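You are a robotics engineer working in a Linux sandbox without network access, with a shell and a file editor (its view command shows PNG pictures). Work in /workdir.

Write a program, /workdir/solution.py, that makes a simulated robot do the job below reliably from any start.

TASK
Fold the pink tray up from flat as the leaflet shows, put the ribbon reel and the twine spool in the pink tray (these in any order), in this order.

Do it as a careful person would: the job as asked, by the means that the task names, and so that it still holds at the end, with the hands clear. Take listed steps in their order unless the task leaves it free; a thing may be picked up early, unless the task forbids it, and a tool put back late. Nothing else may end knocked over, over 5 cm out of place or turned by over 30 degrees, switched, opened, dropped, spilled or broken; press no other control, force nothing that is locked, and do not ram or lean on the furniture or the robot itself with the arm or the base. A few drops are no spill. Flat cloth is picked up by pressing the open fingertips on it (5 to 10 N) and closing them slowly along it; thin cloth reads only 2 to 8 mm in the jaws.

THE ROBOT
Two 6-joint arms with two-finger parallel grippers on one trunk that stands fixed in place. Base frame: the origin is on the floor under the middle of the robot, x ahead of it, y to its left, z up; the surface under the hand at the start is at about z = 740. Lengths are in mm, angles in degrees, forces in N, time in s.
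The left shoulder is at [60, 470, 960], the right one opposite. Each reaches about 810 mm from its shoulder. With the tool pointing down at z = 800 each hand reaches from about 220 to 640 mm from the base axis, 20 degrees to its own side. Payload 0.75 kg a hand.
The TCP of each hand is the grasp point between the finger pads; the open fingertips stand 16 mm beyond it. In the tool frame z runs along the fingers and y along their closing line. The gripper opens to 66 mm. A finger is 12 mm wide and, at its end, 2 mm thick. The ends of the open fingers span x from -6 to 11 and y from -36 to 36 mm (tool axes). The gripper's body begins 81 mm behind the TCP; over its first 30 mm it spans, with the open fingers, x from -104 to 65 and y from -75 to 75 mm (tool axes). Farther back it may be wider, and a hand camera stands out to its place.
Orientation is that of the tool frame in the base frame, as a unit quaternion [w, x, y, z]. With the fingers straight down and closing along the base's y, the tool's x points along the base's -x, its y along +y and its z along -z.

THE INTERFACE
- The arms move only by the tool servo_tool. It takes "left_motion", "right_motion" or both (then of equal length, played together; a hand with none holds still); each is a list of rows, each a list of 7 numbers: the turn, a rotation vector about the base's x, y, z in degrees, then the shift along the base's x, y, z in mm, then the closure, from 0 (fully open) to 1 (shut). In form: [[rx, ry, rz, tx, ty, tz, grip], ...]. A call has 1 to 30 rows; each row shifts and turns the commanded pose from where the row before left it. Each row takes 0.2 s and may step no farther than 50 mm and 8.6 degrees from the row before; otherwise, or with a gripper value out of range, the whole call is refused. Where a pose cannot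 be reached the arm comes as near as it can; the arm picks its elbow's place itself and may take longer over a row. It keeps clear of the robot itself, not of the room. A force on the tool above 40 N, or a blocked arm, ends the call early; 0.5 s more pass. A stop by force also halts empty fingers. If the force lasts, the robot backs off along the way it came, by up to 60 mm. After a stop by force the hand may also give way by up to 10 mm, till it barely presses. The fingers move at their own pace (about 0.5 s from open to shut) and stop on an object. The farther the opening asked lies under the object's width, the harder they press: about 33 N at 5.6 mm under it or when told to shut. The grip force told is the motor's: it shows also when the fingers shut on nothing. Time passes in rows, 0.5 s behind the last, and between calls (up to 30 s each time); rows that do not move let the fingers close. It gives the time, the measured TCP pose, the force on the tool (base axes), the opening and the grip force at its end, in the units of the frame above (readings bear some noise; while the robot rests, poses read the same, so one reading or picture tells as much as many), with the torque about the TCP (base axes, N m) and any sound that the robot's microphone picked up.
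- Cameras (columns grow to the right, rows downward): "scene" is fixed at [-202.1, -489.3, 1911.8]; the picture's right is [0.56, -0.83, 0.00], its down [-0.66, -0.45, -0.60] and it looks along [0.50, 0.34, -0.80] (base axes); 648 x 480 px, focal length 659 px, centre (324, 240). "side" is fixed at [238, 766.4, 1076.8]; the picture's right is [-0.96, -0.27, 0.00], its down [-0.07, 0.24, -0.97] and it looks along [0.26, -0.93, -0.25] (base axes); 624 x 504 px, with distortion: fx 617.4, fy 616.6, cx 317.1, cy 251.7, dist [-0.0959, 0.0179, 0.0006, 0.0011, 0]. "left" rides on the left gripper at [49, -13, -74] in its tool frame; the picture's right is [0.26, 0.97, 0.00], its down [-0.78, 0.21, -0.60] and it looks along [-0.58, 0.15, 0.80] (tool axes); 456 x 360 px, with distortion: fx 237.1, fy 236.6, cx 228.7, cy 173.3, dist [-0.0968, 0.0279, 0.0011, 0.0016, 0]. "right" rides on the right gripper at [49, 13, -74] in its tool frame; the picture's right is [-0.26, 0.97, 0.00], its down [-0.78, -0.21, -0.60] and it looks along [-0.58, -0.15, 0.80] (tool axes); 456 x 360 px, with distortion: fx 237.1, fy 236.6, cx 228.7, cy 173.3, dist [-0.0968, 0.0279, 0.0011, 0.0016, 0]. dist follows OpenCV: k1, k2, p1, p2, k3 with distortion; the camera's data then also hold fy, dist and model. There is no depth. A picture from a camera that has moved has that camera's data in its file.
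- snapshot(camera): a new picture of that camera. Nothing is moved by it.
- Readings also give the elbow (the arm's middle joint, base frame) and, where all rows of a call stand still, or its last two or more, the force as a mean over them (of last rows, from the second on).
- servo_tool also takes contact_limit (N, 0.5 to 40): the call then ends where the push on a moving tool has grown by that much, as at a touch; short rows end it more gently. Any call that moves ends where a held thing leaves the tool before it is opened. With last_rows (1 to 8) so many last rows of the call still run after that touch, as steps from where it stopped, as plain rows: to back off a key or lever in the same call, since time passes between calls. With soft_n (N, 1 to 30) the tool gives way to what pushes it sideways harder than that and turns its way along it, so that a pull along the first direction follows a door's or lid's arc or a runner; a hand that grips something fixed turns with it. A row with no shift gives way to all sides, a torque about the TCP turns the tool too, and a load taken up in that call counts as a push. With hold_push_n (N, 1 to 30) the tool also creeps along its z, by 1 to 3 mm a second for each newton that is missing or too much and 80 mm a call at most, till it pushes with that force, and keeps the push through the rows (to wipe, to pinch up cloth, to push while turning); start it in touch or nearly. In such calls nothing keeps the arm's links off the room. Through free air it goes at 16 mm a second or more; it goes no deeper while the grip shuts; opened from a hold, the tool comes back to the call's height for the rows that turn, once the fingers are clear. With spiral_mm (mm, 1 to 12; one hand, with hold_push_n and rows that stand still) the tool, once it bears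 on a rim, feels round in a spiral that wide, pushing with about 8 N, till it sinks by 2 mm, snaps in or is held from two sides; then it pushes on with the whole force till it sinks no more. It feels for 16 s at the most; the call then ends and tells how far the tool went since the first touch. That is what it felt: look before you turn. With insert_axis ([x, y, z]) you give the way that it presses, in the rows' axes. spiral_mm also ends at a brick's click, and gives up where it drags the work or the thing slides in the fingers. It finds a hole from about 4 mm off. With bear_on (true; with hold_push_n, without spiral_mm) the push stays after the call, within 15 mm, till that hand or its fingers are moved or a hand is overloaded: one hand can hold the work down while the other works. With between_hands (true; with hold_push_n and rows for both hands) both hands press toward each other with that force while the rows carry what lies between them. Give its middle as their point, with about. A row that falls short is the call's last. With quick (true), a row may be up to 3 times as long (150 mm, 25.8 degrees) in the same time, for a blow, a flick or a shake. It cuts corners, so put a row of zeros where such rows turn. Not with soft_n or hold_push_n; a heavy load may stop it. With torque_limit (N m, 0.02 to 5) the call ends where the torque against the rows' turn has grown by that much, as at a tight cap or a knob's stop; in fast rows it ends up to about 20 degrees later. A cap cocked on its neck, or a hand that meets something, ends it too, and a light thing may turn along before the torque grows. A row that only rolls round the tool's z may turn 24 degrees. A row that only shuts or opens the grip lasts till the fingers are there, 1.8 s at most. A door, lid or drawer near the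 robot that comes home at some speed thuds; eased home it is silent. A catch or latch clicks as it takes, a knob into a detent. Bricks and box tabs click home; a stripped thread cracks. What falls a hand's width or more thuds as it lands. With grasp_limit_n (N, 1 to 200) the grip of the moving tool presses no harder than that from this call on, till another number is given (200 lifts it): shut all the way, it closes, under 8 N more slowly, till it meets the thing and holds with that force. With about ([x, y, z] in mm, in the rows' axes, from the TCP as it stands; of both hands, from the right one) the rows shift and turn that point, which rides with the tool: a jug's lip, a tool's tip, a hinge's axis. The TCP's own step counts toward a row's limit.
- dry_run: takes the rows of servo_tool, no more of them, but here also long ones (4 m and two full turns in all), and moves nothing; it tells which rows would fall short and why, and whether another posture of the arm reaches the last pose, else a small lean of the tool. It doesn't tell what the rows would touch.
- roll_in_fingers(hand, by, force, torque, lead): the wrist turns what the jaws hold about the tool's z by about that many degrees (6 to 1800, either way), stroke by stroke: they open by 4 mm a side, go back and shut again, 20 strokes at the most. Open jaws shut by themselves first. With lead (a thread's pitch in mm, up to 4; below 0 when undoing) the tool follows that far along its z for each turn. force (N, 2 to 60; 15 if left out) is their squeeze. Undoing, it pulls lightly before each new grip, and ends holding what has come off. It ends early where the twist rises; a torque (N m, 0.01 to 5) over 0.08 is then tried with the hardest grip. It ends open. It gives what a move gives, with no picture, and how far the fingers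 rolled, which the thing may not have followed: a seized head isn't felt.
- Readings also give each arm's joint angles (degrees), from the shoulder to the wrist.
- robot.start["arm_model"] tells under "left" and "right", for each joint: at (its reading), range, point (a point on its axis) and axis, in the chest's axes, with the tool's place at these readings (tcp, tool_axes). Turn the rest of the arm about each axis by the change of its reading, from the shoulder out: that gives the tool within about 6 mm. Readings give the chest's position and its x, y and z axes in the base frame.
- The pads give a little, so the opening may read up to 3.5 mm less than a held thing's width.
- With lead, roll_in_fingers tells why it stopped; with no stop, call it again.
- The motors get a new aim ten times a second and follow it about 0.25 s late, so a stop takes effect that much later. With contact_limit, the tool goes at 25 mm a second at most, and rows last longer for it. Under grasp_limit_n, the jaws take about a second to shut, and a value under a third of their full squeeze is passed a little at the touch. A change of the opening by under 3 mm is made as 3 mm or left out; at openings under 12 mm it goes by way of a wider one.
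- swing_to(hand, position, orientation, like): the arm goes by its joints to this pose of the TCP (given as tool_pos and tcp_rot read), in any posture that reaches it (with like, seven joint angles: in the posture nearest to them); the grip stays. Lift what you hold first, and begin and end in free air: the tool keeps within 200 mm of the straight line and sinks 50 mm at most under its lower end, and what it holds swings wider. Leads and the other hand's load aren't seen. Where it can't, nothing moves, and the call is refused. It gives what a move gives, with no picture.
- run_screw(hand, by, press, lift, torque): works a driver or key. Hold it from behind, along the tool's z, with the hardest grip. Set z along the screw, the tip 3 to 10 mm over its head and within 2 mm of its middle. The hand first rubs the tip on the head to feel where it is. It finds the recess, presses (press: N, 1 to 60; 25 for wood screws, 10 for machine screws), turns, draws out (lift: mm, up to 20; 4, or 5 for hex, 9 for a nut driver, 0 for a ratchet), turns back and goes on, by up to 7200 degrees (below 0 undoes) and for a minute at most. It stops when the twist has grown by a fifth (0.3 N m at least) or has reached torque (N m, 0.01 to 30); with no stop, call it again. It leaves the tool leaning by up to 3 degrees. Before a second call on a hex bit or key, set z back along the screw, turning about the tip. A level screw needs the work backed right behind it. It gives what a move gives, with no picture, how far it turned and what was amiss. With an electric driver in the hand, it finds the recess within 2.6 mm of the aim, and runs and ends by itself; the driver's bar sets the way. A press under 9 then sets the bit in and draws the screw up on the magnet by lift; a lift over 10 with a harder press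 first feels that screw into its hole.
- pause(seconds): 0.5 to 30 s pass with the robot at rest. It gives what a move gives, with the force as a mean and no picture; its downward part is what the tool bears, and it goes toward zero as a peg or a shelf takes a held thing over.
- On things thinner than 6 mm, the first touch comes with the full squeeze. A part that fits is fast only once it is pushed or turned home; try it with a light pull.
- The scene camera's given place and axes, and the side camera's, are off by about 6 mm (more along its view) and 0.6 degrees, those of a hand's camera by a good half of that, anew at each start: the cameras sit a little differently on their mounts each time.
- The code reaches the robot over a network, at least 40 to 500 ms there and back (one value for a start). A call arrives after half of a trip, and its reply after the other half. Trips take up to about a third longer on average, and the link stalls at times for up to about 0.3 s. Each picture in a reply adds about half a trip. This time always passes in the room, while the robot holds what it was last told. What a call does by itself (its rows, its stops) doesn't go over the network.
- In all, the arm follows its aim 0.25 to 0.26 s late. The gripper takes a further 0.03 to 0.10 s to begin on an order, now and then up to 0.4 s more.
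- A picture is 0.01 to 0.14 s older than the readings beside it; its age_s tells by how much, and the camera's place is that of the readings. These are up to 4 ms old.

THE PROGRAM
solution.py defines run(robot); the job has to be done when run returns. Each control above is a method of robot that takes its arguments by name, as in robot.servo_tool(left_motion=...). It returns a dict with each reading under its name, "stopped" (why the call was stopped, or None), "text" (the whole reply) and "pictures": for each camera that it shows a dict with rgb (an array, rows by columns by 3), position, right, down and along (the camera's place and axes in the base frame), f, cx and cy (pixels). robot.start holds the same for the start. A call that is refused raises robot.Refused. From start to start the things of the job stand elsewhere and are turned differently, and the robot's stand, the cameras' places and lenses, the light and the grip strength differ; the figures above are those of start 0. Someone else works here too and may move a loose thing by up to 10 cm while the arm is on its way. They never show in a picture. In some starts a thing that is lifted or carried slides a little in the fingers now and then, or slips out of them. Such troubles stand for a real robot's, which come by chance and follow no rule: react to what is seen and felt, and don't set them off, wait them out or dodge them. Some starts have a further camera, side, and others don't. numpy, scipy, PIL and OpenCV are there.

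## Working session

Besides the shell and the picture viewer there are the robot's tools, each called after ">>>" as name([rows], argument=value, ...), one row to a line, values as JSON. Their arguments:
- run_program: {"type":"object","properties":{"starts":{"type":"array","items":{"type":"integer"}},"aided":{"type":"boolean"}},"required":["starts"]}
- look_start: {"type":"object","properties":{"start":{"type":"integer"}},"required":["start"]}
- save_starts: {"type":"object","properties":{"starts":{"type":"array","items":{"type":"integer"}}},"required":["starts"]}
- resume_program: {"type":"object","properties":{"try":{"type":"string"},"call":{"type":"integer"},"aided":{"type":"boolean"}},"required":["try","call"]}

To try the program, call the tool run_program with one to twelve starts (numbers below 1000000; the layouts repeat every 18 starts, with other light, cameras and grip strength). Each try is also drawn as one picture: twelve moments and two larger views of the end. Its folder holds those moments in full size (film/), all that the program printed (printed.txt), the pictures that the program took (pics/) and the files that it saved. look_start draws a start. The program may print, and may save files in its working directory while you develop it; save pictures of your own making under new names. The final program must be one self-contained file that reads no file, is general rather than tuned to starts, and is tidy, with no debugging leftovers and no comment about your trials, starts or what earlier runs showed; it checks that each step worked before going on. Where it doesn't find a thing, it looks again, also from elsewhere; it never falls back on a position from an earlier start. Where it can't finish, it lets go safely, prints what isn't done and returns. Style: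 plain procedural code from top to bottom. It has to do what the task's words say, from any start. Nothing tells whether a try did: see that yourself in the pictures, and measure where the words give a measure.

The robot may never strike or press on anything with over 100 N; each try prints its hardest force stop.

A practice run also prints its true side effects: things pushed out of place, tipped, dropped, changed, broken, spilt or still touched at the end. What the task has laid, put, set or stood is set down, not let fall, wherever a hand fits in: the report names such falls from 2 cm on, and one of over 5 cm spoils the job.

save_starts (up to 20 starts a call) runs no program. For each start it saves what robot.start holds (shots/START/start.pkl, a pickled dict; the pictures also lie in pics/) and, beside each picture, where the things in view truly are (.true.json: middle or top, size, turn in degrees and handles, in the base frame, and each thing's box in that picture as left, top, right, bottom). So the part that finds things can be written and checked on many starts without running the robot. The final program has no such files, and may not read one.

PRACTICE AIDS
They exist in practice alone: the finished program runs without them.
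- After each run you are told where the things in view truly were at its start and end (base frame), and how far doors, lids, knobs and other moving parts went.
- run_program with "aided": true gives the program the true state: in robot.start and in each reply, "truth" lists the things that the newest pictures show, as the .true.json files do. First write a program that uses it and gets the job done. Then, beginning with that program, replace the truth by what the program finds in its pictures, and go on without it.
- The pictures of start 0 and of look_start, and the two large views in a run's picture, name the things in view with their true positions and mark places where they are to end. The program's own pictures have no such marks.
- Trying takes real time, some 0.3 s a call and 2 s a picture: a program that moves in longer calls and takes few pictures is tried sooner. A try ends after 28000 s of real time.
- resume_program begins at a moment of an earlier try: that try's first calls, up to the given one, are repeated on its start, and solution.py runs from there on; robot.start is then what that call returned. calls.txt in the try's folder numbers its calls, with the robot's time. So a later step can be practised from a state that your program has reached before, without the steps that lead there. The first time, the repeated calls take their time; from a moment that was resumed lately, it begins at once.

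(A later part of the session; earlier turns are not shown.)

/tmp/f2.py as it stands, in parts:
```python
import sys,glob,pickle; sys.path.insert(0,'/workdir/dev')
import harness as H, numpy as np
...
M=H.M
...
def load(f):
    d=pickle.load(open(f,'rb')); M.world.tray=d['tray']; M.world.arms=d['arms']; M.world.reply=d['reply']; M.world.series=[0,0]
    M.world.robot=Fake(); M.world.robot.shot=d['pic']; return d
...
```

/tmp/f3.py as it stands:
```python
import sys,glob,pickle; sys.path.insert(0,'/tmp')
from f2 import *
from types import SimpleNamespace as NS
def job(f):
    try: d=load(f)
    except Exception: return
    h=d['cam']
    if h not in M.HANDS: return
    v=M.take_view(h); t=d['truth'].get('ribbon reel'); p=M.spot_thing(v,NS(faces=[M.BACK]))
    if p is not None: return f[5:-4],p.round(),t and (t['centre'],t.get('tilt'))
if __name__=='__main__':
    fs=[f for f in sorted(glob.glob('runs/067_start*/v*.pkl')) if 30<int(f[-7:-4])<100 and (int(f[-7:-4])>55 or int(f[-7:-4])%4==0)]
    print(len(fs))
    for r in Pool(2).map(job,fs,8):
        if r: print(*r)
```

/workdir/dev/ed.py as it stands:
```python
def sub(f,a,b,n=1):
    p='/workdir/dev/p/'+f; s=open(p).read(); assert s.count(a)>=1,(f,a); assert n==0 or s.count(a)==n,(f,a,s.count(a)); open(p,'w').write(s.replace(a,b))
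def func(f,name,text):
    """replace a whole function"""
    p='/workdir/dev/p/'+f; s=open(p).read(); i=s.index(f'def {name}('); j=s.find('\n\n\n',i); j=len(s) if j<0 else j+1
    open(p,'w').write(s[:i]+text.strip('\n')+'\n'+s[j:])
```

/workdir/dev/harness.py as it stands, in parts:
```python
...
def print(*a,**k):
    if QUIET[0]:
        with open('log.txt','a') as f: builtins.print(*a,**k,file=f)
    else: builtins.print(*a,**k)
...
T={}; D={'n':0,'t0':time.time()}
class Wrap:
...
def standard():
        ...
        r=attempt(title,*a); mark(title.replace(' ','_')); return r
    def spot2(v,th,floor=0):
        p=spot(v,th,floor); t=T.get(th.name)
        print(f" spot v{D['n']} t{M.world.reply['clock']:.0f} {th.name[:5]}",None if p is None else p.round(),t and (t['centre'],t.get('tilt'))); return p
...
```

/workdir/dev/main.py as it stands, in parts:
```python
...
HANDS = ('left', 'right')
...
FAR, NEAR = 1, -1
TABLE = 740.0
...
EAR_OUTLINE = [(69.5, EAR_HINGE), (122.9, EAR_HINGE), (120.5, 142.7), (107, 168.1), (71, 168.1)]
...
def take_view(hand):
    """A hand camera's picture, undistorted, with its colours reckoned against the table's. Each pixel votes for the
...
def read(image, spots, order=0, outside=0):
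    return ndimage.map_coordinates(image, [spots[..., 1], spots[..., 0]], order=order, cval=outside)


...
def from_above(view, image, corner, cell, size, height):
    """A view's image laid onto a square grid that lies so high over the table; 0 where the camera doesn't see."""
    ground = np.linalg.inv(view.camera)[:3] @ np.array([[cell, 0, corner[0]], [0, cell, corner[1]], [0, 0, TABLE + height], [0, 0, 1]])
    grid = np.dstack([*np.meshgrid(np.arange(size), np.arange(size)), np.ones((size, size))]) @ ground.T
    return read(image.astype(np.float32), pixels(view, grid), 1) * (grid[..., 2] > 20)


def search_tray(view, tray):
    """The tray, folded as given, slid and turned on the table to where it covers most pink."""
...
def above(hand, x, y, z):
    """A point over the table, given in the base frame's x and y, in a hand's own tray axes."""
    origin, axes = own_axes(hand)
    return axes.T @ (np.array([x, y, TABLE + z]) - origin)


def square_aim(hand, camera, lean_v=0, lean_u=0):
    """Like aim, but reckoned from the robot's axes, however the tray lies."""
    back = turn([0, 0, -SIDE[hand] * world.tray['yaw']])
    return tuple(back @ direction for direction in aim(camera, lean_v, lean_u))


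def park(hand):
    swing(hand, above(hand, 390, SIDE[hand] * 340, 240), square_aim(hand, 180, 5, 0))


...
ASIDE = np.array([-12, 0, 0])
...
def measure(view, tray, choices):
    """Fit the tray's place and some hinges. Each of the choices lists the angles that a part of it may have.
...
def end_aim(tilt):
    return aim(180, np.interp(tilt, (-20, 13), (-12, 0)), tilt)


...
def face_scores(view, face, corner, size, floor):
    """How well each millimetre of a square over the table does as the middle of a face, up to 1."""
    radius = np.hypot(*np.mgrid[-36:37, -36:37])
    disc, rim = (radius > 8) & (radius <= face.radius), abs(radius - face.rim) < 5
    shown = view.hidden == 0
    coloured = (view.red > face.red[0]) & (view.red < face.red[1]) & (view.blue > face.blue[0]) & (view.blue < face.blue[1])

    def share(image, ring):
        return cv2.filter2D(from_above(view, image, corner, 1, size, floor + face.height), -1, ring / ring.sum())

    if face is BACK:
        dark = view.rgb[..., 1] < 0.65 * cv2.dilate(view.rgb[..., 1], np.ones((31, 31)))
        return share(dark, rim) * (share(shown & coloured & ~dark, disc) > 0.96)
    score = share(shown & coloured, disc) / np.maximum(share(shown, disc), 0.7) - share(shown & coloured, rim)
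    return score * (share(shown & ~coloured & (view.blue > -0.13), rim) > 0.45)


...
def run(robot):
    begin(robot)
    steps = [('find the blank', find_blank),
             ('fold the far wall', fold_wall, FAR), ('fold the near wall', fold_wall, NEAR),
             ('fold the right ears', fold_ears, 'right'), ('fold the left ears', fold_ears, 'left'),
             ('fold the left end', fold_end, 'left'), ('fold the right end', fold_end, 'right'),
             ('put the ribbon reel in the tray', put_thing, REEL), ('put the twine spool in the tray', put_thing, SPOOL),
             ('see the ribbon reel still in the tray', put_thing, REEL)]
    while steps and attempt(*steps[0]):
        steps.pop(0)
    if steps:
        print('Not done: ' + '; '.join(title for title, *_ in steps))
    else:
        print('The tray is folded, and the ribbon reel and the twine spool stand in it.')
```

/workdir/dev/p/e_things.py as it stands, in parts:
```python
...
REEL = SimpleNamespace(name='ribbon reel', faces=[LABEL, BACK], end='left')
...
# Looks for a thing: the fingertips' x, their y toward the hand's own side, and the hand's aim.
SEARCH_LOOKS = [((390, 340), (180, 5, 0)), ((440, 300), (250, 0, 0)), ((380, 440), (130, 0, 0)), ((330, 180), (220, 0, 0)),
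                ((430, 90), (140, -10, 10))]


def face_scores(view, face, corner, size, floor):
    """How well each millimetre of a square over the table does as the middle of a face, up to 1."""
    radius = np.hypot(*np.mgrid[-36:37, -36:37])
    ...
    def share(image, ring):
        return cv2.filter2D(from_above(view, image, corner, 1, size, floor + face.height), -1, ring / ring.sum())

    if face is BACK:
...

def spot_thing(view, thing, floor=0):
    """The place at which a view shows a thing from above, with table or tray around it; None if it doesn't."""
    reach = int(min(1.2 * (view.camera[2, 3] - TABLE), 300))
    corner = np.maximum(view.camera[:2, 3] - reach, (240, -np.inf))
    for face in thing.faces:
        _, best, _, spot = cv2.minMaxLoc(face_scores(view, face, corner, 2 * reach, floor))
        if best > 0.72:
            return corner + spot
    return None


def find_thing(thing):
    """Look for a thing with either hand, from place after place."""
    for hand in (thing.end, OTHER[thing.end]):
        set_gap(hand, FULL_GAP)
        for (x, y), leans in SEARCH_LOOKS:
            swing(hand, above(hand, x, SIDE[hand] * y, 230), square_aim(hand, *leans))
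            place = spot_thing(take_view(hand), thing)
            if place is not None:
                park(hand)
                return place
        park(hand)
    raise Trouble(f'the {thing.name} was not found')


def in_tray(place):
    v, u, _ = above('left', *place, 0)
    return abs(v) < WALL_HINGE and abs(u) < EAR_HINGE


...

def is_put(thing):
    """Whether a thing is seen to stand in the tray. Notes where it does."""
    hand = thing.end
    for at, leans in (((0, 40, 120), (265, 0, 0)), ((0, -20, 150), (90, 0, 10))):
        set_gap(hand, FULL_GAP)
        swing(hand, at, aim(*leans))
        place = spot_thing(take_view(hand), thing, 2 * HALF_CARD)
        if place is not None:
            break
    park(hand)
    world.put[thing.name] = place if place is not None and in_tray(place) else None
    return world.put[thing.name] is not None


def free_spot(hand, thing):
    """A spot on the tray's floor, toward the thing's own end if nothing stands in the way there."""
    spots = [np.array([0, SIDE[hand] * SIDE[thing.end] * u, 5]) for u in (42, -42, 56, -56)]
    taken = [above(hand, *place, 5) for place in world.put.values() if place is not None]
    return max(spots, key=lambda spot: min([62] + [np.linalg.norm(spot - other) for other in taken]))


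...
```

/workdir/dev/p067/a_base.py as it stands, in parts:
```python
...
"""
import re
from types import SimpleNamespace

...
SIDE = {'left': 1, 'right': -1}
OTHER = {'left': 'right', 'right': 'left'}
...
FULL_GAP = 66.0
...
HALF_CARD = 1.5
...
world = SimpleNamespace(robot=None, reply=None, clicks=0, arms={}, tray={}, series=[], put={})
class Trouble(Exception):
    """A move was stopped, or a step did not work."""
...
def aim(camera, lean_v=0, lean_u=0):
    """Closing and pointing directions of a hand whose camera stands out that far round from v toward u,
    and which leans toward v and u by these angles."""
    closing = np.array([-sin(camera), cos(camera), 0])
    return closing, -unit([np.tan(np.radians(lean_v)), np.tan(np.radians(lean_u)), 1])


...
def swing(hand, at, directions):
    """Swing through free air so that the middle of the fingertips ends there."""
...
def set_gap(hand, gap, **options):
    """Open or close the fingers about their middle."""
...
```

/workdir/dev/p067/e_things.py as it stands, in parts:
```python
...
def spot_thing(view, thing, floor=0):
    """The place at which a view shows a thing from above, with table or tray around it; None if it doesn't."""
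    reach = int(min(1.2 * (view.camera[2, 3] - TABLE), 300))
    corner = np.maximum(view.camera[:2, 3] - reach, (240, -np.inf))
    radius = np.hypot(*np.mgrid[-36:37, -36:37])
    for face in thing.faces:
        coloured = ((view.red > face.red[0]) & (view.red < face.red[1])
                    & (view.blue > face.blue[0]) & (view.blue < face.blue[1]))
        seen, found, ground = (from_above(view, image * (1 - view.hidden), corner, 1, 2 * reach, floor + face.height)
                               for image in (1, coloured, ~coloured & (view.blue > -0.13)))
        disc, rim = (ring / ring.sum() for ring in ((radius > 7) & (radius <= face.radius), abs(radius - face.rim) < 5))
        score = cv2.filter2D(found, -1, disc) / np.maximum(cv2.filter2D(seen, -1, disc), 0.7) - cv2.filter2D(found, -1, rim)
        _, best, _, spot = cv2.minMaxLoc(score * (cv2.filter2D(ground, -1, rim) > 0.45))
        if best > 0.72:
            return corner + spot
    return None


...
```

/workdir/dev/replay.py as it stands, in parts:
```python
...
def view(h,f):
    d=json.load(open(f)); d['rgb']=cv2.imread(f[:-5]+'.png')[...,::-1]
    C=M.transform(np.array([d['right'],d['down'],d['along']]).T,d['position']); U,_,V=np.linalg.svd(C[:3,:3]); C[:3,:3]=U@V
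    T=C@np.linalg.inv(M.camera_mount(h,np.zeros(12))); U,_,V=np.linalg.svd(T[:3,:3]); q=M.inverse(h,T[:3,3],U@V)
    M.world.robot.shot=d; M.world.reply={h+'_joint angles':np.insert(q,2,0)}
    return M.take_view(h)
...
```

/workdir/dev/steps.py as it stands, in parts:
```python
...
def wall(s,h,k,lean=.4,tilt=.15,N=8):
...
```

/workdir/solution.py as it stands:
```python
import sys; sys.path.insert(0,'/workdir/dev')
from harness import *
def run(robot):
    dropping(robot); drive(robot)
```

View /tmp/a.png

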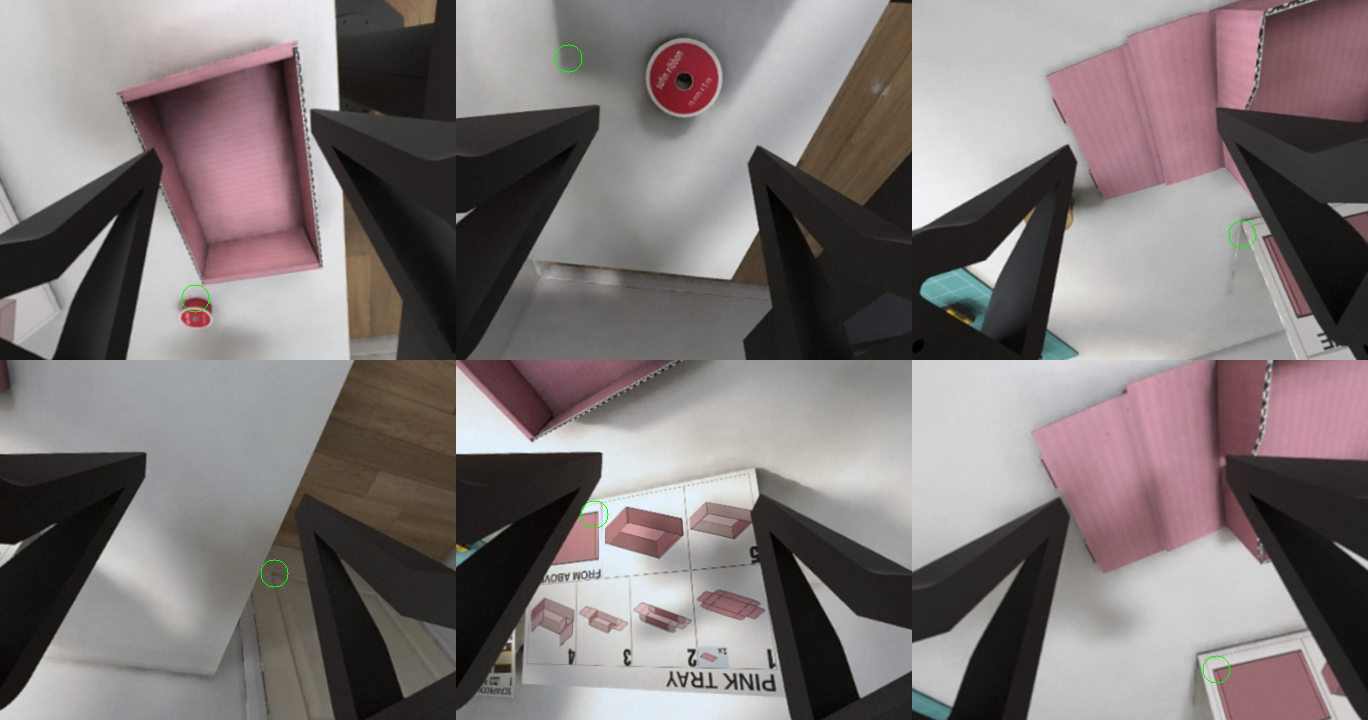

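```bash
cd /workdir; cat > /tmp/ed1.py <<'E'
import sys; sys.path.insert(0,'/workdir/dev')
from ed import *
sub('e_things.py',"""        return cv2.filter2D(from_above(view, image, corner, 1, size, floor + face.height), -1, ring / ring.sum())
""","""        laid = from_above(view, image, corner, 1, size, floor + face.height)
        return cv2.filter2D(laid, -1, ring / ring.sum(), borderType=cv2.BORDER_CONSTANT)
""")
E
python3 /tmp/ed1.py; dev/mk.sh; OMP_NUM_THREADS=1 timeout 570 python3 /tmp/f3.py | awk '{printf "%s %s %s %s; ", substr($1,10),$2,$3,$4}'
cat > /tmp/f5.py <<'E'
import sys,glob,pickle,re; sys.path.insert(0,'/tmp')
from f2 import *
for lg in sorted(glob.glob('runs/06[2-7]_start*/log.txt')):
    n=0
    for l in open(lg):
        m=re.match(r' spot v(\d+) t\d+ (\w+) (None|\[.*?\])',l)
        if not m or int(m[1])>100: continue
        d=load(lg[:-7]+f'v{int(m[1]):03d}.pkl')
        if np.ndim(getattr(d['arms'][d['cam']],'brightest',0))==0: continue
        th=M.REEL if m[2]=='ribbo' else M.SPOOL; t=d['truth'].get(th.name)
        if t.get('tilt')==180 and th is M.REEL or t['centre'][2]>800: continue
        p=M.spot_thing(M.take_view(d['cam']),th); old=None if m[3]=='None' else np.array(m[3][1:-1].split(),float); n+=1
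        if (p is None)!=(old is None) or p is not None and np.abs(p-old).max()>2.5: print(lg[5:-8],m[1],m[2],old,p,t['centre'])
E
echo; OMP_NUM_THREADS=1 timeout 500 python3 /tmp/f5.py
```

```text
   ; 1/v069 [367. 51.] ([410.0,; 1/v070 [367. 56.] ([410.0,; 1/v082 [367. 50.] ([410.0,; 1/v083 [367. 57.] ([410.0,; 1/v095 [367. 50.] ([410.0,; 1/v096 [367. 56.] ([410.0,; 14/v075 [351. 145.] ([349.0,; 14/v076 [352. 146.] ([349.0,; 14/v081 [351. 146.] ([349.0,; 14/v087 [350. 147.] ([349.0,; 14/v088 [351. 145.] ([349.0,; 14/v089 [352. 146.] ([349.0,; 14/v094 [351. 144.] ([349.0,; 17/v069 [351. 45.] ([348.0,; 17/v070 [351. 48.] ([348.0,; 17/v082 [350. 44.] ([348.0,; 17/v083 [351. 48.] ([348.0,; 17/v095 [351. 44.] ([348.0,; 17/v096 [350. 48.] ([348.0,; 199/v075 [430. 187.] ([357.0,; 200/v056 [ 508. -110.]; 201/v069 [364. 51.] ([366.0,; 201/v070 [363. 54.] ([366.0,; 201/v072 [599. 481.] ([366.0,; 201/v082 [364. 51.] ([366.0,; 201/v083 [364. 53.] ([366.0,; 201/v095 [364. 51.] ([366.0,; 201/v096 [363. 54.] ([366.0,; 201/v098 [599. 485.] ([366.0,; 213/v067 [371. 44.] ([373.0,; 213/v068 [370. 47.] ([373.0,; 213/v080 [371. 44.] ([373.0,; 213/v081 [370. 47.] ([373.0,; 213/v093 [371. 44.] ([373.0,; 213/v094 [370. 47.] ([373.0,; 
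067_start199 70 ribbo [354. 185.] [354.  188.1] [357.0, 186.0, 750.0]
067_start199 87 twine [ 354. -185.] [ 354.  -187.9] [353.0, -193.0, 755.0]
067_start200 75 ribbo [349. 177.] [349.  179.6] [348.0, 174.0, 750.0]
067_start200 85 twine [ 382. -245.] [ 383.  -248.9] [383.0, -289.0, 755.0]
067_start207 69 ribbo [359. 184.] [359.  187.3] [348.0, 187.0, 750.0]
067_start207 92 twine [ 362. -169.] [ 361.  -171.7] [356.0, -175.0, 755.0]
067_start4 68 ribbo [357. 181.] [357.  183.9] [355.0, 178.0, 750.0]
067_start4 92 twine [ 353. -146.] None [347.0, -144.0, 760.0]
```

```bash
cd /workdir; cat > /tmp/f6.py <<'E'
import sys,glob,pickle,cv2; sys.path.insert(0,'/tmp')
from f2 import *
ims=[]
for a in sys.argv[1:]:
    r,n=a.split(':'); d=load(f'runs/067_start{r}/v{int(n):03d}.pkl'); v=M.take_view(d['cam'])
    dark = v.rgb[..., 1] < 0.65 * cv2.dilate(v.rgb[..., 1], np.ones((31, 31)))
    im=np.clip(v.rgb,0,255).astype(np.uint8).copy(); im[dark,2]=255
    ims.append(im)
cv2.imwrite('/tmp/a.png',np.hstack(ims)[...,::-1])
E
python3 /tmp/f6.py 199:75 200:56 201:72
```

```text
(no output)
```

View /tmp/a.png

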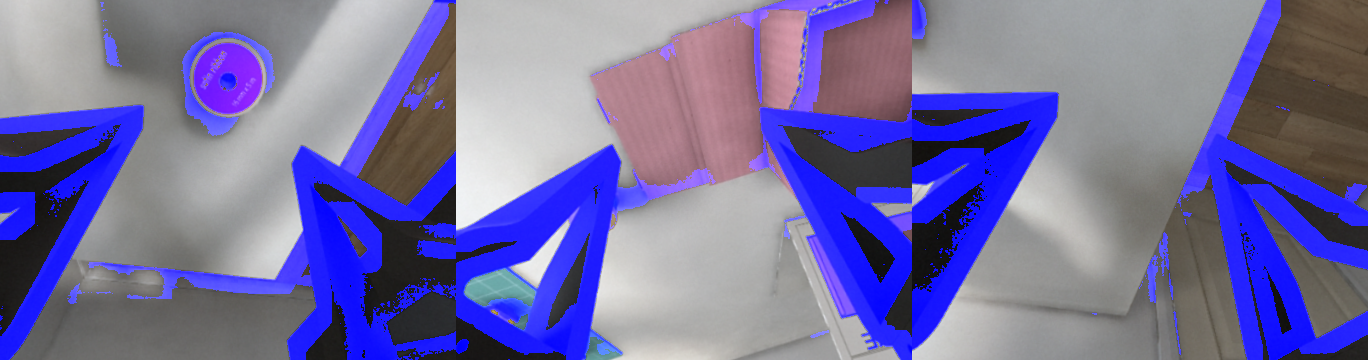

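```bash
cd /workdir; cat > /tmp/ed1.py <<'E'
import sys; sys.path.insert(0,'/workdir/dev')
from ed import *
sub('e_things.py',"0.65 * cv2.dilate(view.rgb[..., 1], np.ones((31, 31)))","0.6 * cv2.morphologyEx(view.rgb[..., 1], cv2.MORPH_CLOSE, np.ones((31, 31)))")
E
python3 /tmp/ed1.py; dev/mk.sh; OMP_NUM_THREADS=1 timeout 570 python3 /tmp/f3.py | awk '{printf "%s %s %s %s; ", substr($1,10),$2,$3,$4}'; echo; awk 'length>120' dev/main.py | wc -l;  awk 'length>130{print FILENAME": "FNR": "length}' dev/p/*.py; grep -c . runs/067_start14/calls.txt; grep -n "forced drop" runs/067_start{14,1,4}/log.txt; awk '$0~/ 100[0-9]\./' runs/067_start14/calls.txt | cut -c1-150; head -3 runs/067_start14/calls.txt | cut -c1-150
```

```text
   ; 1/v069 [367. 51.] ([410.0,; 1/v070 [367. 56.] ([410.0,; 1/v083 [368. 58.] ([410.0,; 1/v096 [368. 57.] ([410.0,; 14/v075 [351. 145.] ([349.0,; 14/v076 [352. 146.] ([349.0,; 14/v081 [351. 146.] ([349.0,; 14/v087 [350. 146.] ([349.0,; 14/v088 [351. 145.] ([349.0,; 14/v089 [352. 145.] ([349.0,; 14/v094 [351. 145.] ([349.0,; 17/v069 [351. 46.] ([348.0,; 17/v070 [351. 48.] ([348.0,; 17/v079 [ 687. -190.]; 17/v082 [350. 44.] ([348.0,; 17/v083 [351. 48.] ([348.0,; 17/v095 [350. 44.] ([348.0,; 17/v096 [351. 48.] ([348.0,; 201/v069 [364. 51.] ([366.0,; 201/v070 [364. 54.] ([366.0,; 201/v082 [364. 50.] ([366.0,; 201/v083 [364. 54.] ([366.0,; 201/v095 [364. 51.] ([366.0,; 201/v096 [364. 54.] ([366.0,; 213/v052 [624. 288.] ([488.0,; 213/v067 [371. 44.] ([373.0,; 213/v068 [370. 47.] ([373.0,; 213/v080 [371. 43.] ([373.0,; 213/v081 [370. 47.] ([373.0,; 213/v093 [372. 44.] ([373.0,; 213/v094 [370. 47.] ([373.0,; 
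20
dev/p/b_vision.py: 211: 135
636
runs/067_start14/log.txt:75:Trying to put the ribbon reel in the tray: forced drop at 0,112
runs/067_start1/log.txt:60:Trying to put the ribbon reel in the tray: forced drop at 55,70
runs/067_start4/log.txt:56:Trying to put the ribbon reel in the tray: forced drop at 0,200
runs/067_start4/log.txt:79:Trying to put the twine spool in the tray: forced drop at 0,112
532 1002.8 s servo_tool
533 1006.4 s servo_tool
1 1.7 s swing_to
2 2.9 s swing_to
3 4.5 s swing_to
```

```bash
cd /workdir; cat > /tmp/ed1.py <<'E'
import sys; sys.path.insert(0,'/workdir/dev')
from ed import *
f='e_things.py'
sub(f,'''def spot_thing(view, thing, floor=0):
    """The place at which a view shows a thing from above, with table or tray around it; None if it doesn't."""''','''def spot_thing(view, faces, floor=0):
    """The place at which a view shows one of a thing's faces; None if it doesn't."""''')
sub(f,"    for face in thing.faces:\n        _, best","    for face in faces:\n        _, best")
func(f,'find_thing','''
def find_thing(thing):
    """Look for a thing with either hand, from place after place: first standing, then fallen over."""
    for face, hand in itertools.product(thing.faces, (thing.end, OTHER[thing.end])):
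        set_gap(hand, FULL_GAP)
        for (x, y), leans in SEARCH_LOOKS:
            swing(hand, above(hand, x, SIDE[hand] * y, 230), square_aim(hand, *leans))
            place = spot_thing(take_view(hand), [face])
            if place is not None:
                park(hand)
                return place
        park(hand)
    raise Trouble(f'the {thing.name} was not found')
''')
sub(f,"spot_thing(take_view(hand), thing)","spot_thing(take_view(hand), thing.faces)")
func(f,'is_put','''
def is_put(thing):
    """Whether a thing is seen on the tray's floor. Notes where it is."""
    hand = thing.end
    world.put.pop(thing.name, None)
    set_gap(hand, FULL_GAP)
    for at, leans in INSIDE_LOOKS:
        swing(hand, at, aim(*leans))
        place = spot_thing(take_view(hand), thing.faces, 2 * HALF_CARD)
        if place is not None and in_tray(place):
            world.put[thing.name] = place
            break
    park(hand)
    return thing.name in world.put
''')
sub(f," for place in world.put.values() if place is not None]"," for place in world.put.values()]")
sub(f,"""SEARCH_LOOKS = [((390, 340), (180, 5, 0)), ((440, 300), (250, 0, 0)), ((380, 440), (130, 0, 0)), ((330, 180), (220, 0, 0)),
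                ((430, 90), (140, -10, 10))]
""","""SEARCH_LOOKS = [((390, 340), (180, 5, 0)), ((440, 300), (250, 0, 0)), ((380, 440), (130, 0, 0)),
                ((330, 180), (220, 0, 0)), ((430, 90), (140, -10, 10))]

# Looks into the folded tray: the fingertips' place (v, u, z) and the hand's aim.
INSIDE_LOOKS = [((0, 40, 120), (265, 0, 0)), ((0, -20, 150), (90, 0, 10))]
""")
sub('a_base.py',"import re\n","import itertools\nimport re\n")
E
python3 /tmp/ed1.py; python3 - <<'E'
p='/workdir/dev/harness.py'; s=open(p).read()
s=s.replace("""    def spot2(v,th,floor=0):
        p=spot(v,th,floor); t=T.get(th.name)""","""    def spot2(v,faces,floor=0):
        p=spot(v,faces,floor); th=M.REEL if faces[0] in M.REEL.faces else M.SPOOL; t=T.get(th.name)""")
open(p,'w').write(s)
E
dev/mk.sh; awk 'length>120{print FILENAME": "FNR": "$0}' dev/p/*.py | sed 's/dev.p.//'
```

```text
a_base.py: 24: # The arms: the links from the shoulder out, their masses (kg), the joints' stiffness (N m / rad) and friction (degrees).
b_vision.py: 20:         chain += [(('ear', side, hand), ('wall', side), EAR_HINGE, np.array(EAR_OUTLINE) * [side, 1]) for side in (FAR, NEAR)]
b_vision.py: 23:     return [SimpleNamespace(name=name, parent=parent, hinge=np.array(hinge), axis=np.array(axis), outline=np.array(outline))
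b_vision.py: 34:         samples += [[*(start + (end - start) * (k + 0.5) / count), sense * along[1], -sense * along[0]] for k in range(count)]
b_vision.py: 211:     ground = np.linalg.inv(view.camera)[:3] @ np.array([[cell, 0, corner[0]], [0, cell, corner[1]], [0, 0, TABLE + height], [0, 0, 1]])
c_calib.py: 38:         patch = cv2.resize(arm.brightest[line:line + 56, column:column + 56], None, fx=4, fy=4, interpolation=cv2.INTER_CUBIC)
c_calib.py: 65:     start = np.concatenate([world.arms[hand].errors for hand in HANDS] + [sightings[-1].pose[[0, 1, 5]] for sightings in series])
d_fold.py: 47:                 tray, quality = max((tray, quality), measure(view, search_tray(view, guess), choices), key=lambda fit: fit[1])
d_fold.py: 58:     spots = {hand: np.clip(above(hand, 385, SIDE[hand] * 150, 3), (0, 130, 3), (30, 200, 3)) if flat else np.array([0, 48, 3])
d_fold.py: 74:     move_both({hand: [{'push': NO_PUSH}, {'by': (0, 0, 110)}, {'at': (0, 260, 190), 'gap': FULL_GAP}] for hand in HANDS})
d_fold.py: 112:     """A crease's moment, as the degrees of pure springing that would give as much: it yields from some 13 degrees on."""
d_fold.py: 274:     return {'at': np.maximum(tip, (0, 0, 5.5)) + ASIDE, 'aim': end_aim(tilt), 'gap': np.interp(outer, (45, 85), (0, 59))}
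d_fold.py: 278:     """The waypoint of the inner fingertip that bends the inner wall so far, while the outer finger backs the outer wall.
d_fold.py: 286:     return {'at': hinge + back @ (tip - hinge) + ASIDE, 'aim': end_aim(tilt + 90 - outer), 'gap': gap, 'push': back @ push}
d_fold.py: 310:     """Pinch the double wall flat, then drag the inner wall down with its fingertip till the tabs click into the floor."""
e_things.py: 29:     coloured = (view.red > face.red[0]) & (view.red < face.red[1]) & (view.blue > face.blue[0]) & (view.blue < face.blue[1])
e_things.py: 118:     move(hand, [{'by': (0, 0, rise), 'push': NO_PUSH}, {'at': at + (0, 0, 85), 'aim': directions}, {'at': at + (0, 0, 15)}], 20)
f_run.py: 11:         world.arms[hand] = SimpleNamespace(errors=np.zeros(12), joints=joints, place=place, rotation=rotation, push=np.zeros(3),
f_run.py: 66:              ('put the ribbon reel in the tray', put_thing, REEL), ('put the twine spool in the tray', put_thing, SPOOL),
```

```bash
cd /workdir; cat > /tmp/ed1.py <<'E'
import sys; sys.path.insert(0,'/workdir/dev')
from ed import *
a,b,c,d,e,f='a_base.py','b_vision.py','c_calib.py','d_fold.py','e_things.py','f_run.py'
sub(a,"# The arms: the links from the shoulder out, their masses (kg), the joints' stiffness (N m / rad) and friction (degrees).","# The arms: the links from the shoulder out, their masses (kg), the joints' stiffness (N m / rad) and friction (deg).")
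sub(b,"np.array(EAR_OUTLINE) * [side, 1]) for side in (FAR, NEAR)]","np.array(EAR_OUTLINE) * [side, 1])\n                  for side in (FAR, NEAR)]")
sub(b,"""    return [SimpleNamespace(name=name, parent=parent, hinge=np.array(hinge), axis=np.array(axis), outline=np.array(outline))
            for name, parent, hinge, axis, outline in panels]""","""    return [SimpleNamespace(name=name, parent=parent, hinge=np.array(hinge), axis=np.array(axis),
                            outline=np.array(outline)) for name, parent, hinge, axis, outline in panels]""")
sub(b,"-sense * along[0]] for k in range(count)]","-sense * along[0]]\n                    for k in range(count)]")
sub(b,"    ground = np.linalg.inv(view.camera)[:3] @ np.array([[cell, 0, corner[0]], [0, cell, corner[1]], [0, 0, TABLE + height], [0, 0, 1]])\n","    into_base = np.array([[cell, 0, corner[0]], [0, cell, corner[1]], [0, 0, TABLE + height], [0, 0, 1]])\n    ground = np.linalg.inv(view.camera)[:3] @ into_base\n")
sub(c,"        patch = cv2.resize(arm.brightest[line:line + 56, column:column + 56], None, fx=4, fy=4, interpolation=cv2.INTER_CUBIC)\n","        patch = arm.brightest[line:line + 56, column:column + 56]\n        patch = cv2.resize(patch, None, fx=4, fy=4, interpolation=cv2.INTER_CUBIC)\n")
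sub(c,"for hand in HANDS] + [sightings[-1].pose","for hand in HANDS]\n                           + [sightings[-1].pose")
sub(d,"                tray, quality = max((tray, quality), measure(view, search_tray(view, guess), choices), key=lambda fit: fit[1])\n","                anew = measure(view, search_tray(view, guess), choices)\n                tray, quality = max((tray, quality), anew, key=lambda fit: fit[1])\n")
sub(d,"""(30, 200, 3)) if flat else np.array([0, 48, 3])
             for hand in HANDS}""","""(30, 200, 3))
             if flat else np.array([0, 48, 3]) for hand in HANDS}""")
sub(d,"'gap': FULL_GAP}] for hand in HANDS})","'gap': FULL_GAP}]\n               for hand in HANDS})")
sub(d,"""A crease's moment, as the degrees of pure springing that would give as much: it yields from some 13 degrees on.""","""A crease's moment, as the degrees of pure springing that would give as much: it yields from 13 degrees on.""")
sub(d,"    return {'at': np.maximum(tip, (0, 0, 5.5)) + ASIDE, 'aim': end_aim(tilt), 'gap': np.interp(outer, (45, 85), (0, 59))}","    gap = np.interp(outer, (45, 85), (0, 59))\n    return {'at': np.maximum(tip, (0, 0, 5.5)) + ASIDE, 'aim': end_aim(tilt), 'gap': gap}")
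sub(d,"""while the outer finger backs the outer wall.
    As the crease""","""while the outer finger backs the outer
    wall. As the crease""")
sub(d,"'gap': gap, 'push': back @ push}","'gap': gap,\n            'push': back @ push}")
sub(d,"Pinch the double wall flat, then drag the inner wall down with its fingertip till the tabs click into the floor.","Pinch the double wall flat, then drag the inner wall down with a fingertip till the tabs click home.")
sub(e,"    coloured = (view.red > face.red[0]) & (view.red < face.red[1]) & (view.blue > face.blue[0]) & (view.blue < face.blue[1])\n","    coloured = ((view.red > face.red[0]) & (view.red < face.red[1])\n                & (view.blue > face.blue[0]) & (view.blue < face.blue[1]))\n")
sub(e,"'aim': directions}, {'at': at + (0, 0, 15)}], 20)","'aim': directions},\n                {'at': at + (0, 0, 15)}], 20)")
sub(f,"""rotation=rotation, push=np.zeros(3),
                                           sent=(place, rotation), gap=FULL_GAP, tip_x=4, finger=0, balance=None,
                                           brightest=0, fingertips=None)""","""rotation=rotation,
                                           push=np.zeros(3), sent=(place, rotation), gap=FULL_GAP, tip_x=4, finger=0,
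                                           balance=None, brightest=0, fingertips=None)""")
sub(f,"put_thing, REEL), ('put the twine","put_thing, REEL),\n             ('put the twine")
sub(f,"spool stand in it.","spool are in it.")
E
python3 /tmp/ed1.py; dev/mk.sh; awk 'length>120{print FILENAME": "FNR": "$0}' dev/p/*.py; cat > /tmp/unused.py <<'E'
import ast,collections,re
src=open('/workdir/dev/main.py').read(); t=ast.parse(src)
loads=collections.Counter(n.id for n in ast.walk(t) if isinstance(n,ast.Name) and isinstance(n.ctx,ast.Load))
import builtins
top=set()
for n in t.body:
    if isinstance(n,(ast.FunctionDef,ast.ClassDef)): top.add(n.name)
    elif isinstance(n,ast.Assign): top|={x.id for tg in n.targets for x in ast.walk(tg) if isinstance(x,ast.Name)}
    elif isinstance(n,(ast.Import,ast.ImportFrom)): top|={(a.asname or a.name) for a in n.names}
print('unused top',[n for n in top if not loads[n]])
for f in t.body:
    if isinstance(f,ast.FunctionDef):
        L={n.id for n in ast.walk(f) if isinstance(n,ast.Name) and isinstance(n.ctx,ast.Load)}
        S={n.id for n in ast.walk(f) if isinstance(n,ast.Name) and isinstance(n.ctx,ast.Store)}|{a.arg for a in ast.walk(f) if isinstance(a,ast.arg)}|{n.name for n in ast.walk(f) if isinstance(n,(ast.FunctionDef,ast.ExceptHandler)) and n is not f and n.name}
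        u=S-L-{'_'}; m=L-S-top-set(dir(builtins)); sh=S&top
        if u or m or sh: print(f.name,'unused',u,'undefined',m,'shadows',sh)
E
python3 /tmp/unused.py
```

```text
unused top ['run']
```

```bash
cd /workdir; cp dev/drive.py solution.py; cat solution.py; python3 - <<'E'
import pickle,sys
sys.path.insert(0,'/workdir/dev'); import main
for r in ('14','17'):
    f=open(f'runs/067_start{r}/states.pkl','rb'); calls=[l.split() for l in open(f'runs/067_start{r}/calls.txt')]
    while True:
        try: e=pickle.load(f)
        except EOFError: break
        if e[0]=='withdrawn': print(r,e[1],[c[0] for c in calls if abs(float(c[1])-e[1])<.06])
E
```

```text
import sys; sys.path.insert(0,'/workdir/dev')
from harness import *
def run(robot): drive(robot)
14 780.5 ['385']
14 878.6 ['448']
14 1013.1 ['536']
14 1058.3 ['570']
14 1102.3 ['603']
14 1146.7 ['636']
17 974.0 ['423']
17 1029.9 ['457']
17 1084.3 ['490']
17 1139.0 ['523']
```

>>> resume_program(try="067_start14", call=536, aided=true)

```text
start 14: the program ran to its end; ended at 1147 s after 94 calls; force stops 0; side effects: none; picture: runs/068_start14/film.png
truly, at the start (base frame, mm): pink tray middle [319.0, -85.0, 741.0], turned -74.0 degrees; ribbon reel middle [376.0, 326.0, 750.0], turned -106.0 degrees; pink tray inside top [323.0, -83.0, 743.0], turned -74.0 degrees; twine spool middle [388.0, -372.0, 755.0], turned 83.0 degrees; pink tray right outer wall middle [357.0, -217.0, 741.0], turned to 0.0 degrees (shut 90.0, open 0.0); pink tray right wall top middle [366.0, -248.0, 741.0], turned to 0.0 degrees (shut 90.0, open 0.0); pink tray left outer wall middle [281.0, 48.0, 741.0], turned to 0.0 degrees (shut 90.0, open 0.0); pink tray right inner wall middle [375.0, -278.0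, 741.0], turned to 0.0 degrees (shut 90.0, open 0.0); pink tray left wall top middle [272.0, 79.0, 741.0], turned to 0.0 degrees (shut 90.0, open 0.0); pink tray left inner wall middle [263.0, 109.0, 741.0], turned to 0.0 degrees (shut 90.0, open 0.0); pink tray right front ear middle [266.0, -240.0, 741.0], turned to 0.0 degrees (shut 90.0, open 0.0); pink tray right back ear middle [447.0, -188.0, 741.0], turned to 0.0 degrees (shut 90.0, open 0.0); pink tray left back ear middle [372.0, 71.0, 741.0], turned to 0.0 degrees (shut 90.0, open 0.0); pink tray left front ear middle [191.0, 19.0, 741.0], turned to 0.0 degrees (shut 90.0, open 0.0); pink tray back wall middle [411.0, -58.0, 741.0], turned to 0.0 degrees (shut 90.0, open 0.0); pink tray front wall middle [227.0, -111.0, 741.0], turned to 0.0 degrees (shut 90.0, open 0.0)
truly, at the end (base frame, mm): 
truly, parts that move: pink tray right outer wall turns from 90 (shut) to 0 (open) degrees: 0 at the start, 0 to 90.5 on the way, 89.5 at the end; pink tray right wall top turns from 90 (shut) to 0 (open) degrees: 0 at the start, 0 to 99.8 on the way, 89.6 at the end; pink tray left outer wall turns from 90 (shut) to 0 (open) degrees: 0 at the start, 0 to 90.5 on the way, 89.5 at the end; pink tray right inner wall turns from 90 (shut) to 0 (open) degrees: 0 at the start, 0 to 111.6 on the way, 89.7 at the end; pink tray left wall top turns from 90 (shut) to 0 (open) degrees: 0 at the start, -0.2 to 99.8 on the way, 89.7 at the end; pink tray left inner wall turns from 90 (shut) to 0 (open) degrees: 0 at the start, 0 to 111.8 on the way, 89.6 at the end; pink tray right front ear turns from 90 (shut) to 0 (open) degrees: 0 at the start, -50.5 to 148.4 on the way, 89.6 at the end; pink tray right back ear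 turns from 90 (shut) to 0 (open) degrees: 0 at the start, -45.5 to 150.1 on the way, 89.6 at the end
The tray is folded, and the ribbon reel and the twine spool are in it.
```

```bash
cd /workdir; cut -c1-120 runs/068_start14/log.txt | sed 's/ [oit][LR]=.*//' | head -40; cp dev/main.py solution.py; cp dev/main.py dev/sol069.py
```

```text
resumed 067_start14 withdrawn 7
 look v1 t1017 q1.07 x=349/350 y=-21/-21 yaw=-1/0 |
 spot v2 t1021 ribbo [352. 144.] ([349.0, 91.0, 835.0], 0)
 spot v3 t1024 ribbo None ([349.0, 91.0, 835.0], 0)
 spot v4 t1027 ribbo None ([349.0, 91.0, 835.0], 0)
 spot v5 t1029 ribbo None ([349.0, 91.0, 835.0], 0)
 spot v6 t1032 ribbo None ([349.0, 91.0, 835.0], 0)
 spot v7 t1035 ribbo None ([349.0, 91.0, 835.0], 0)
 spot v8 t1037 ribbo None ([349.0, 91.0, 835.0], 0)
 spot v9 t1039 ribbo None ([349.0, 91.0, 835.0], 0)
 spot v10 t1042 ribbo None ([349.0, 91.0, 835.0], 0)
 spot v11 t1044 ribbo None ([349.0, 91.0, 835.0], 0)
 spot v12 t1047 ribbo None ([349.0, 91.0, 835.0], 0)
 spot v13 t1049 ribbo None ([349.0, 91.0, 835.0], 0)
 spot v14 t1052 ribbo None ([349.0, 91.0, 835.0], 0)
 spot v15 t1054 ribbo None ([349.0, 91.0, 835.0], 0)
 spot v16 t1057 ribbo None ([349.0, 91.0, 835.0], 0)
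 spot v17 t1059 ribbo [351. 145.] ([349.0, 91.0, 835.0], 0)
 spot v18 t1065 ribbo [350. 145.] ([349.0, 91.0, 835.0], 0)
 spot v19 t1066 ribbo [351. 146.] ([349.0, 91.0, 835.0], 0)
 took t1071 x=350 y=-21
 look v20 t1073 q1.07 x=348/350 y=-24/-21 yaw=-1/0 |
 spot v21 t1090 ribbo [348.  18.] ([348.0, 19.0, 753.0], 180)
MARK put_the_ribbon_reel_in_the_tray t1092.3 real1184
 look v22 t1094 q1.03 x=348/350 y=-23/-21 yaw=-1/0 |
 spot v23 t1097 twine None ([388.0, -372.0, 755.0], 0)
 spot v24 t1101 twine None ([388.0, -372.0, 755.0], 0)
 spot v25 t1104 twine [ 380. -372.] ([388.0, -372.0, 755.0], 0)
 spot v26 t1108 twine [ 381. -373.] ([388.0, -372.0, 755.0], 0)
 spot v27 t1110 twine [ 381. -373.] ([388.0, -372.0, 755.0], 0)
 took t1115 x=350 y=-21
 look v28 t1116 q1.00 x=349/350 y=-21/-21 yaw=-1/0 |
 spot v29 t1135 twine [349. -63.] ([388.0, -372.0, 755.0], 0)
MARK put_the_twine_spool_in_the_tray t1137.7 real1223
 look v30 t1139 q0.97+0.67+0.67 x=348/350 y=-21/-21 yaw=-1/0 |
 spot v31 t1144 ribbo [348.  17.] ([348.0, 19.0, 753.0], 180)
MARK see_the_ribbon_reel_still_in_the_tray t1146.5 real1231
The tray is folded, and the ribbon reel and the twine spool are in it.
END t1146 x=350 y=-21
.
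```

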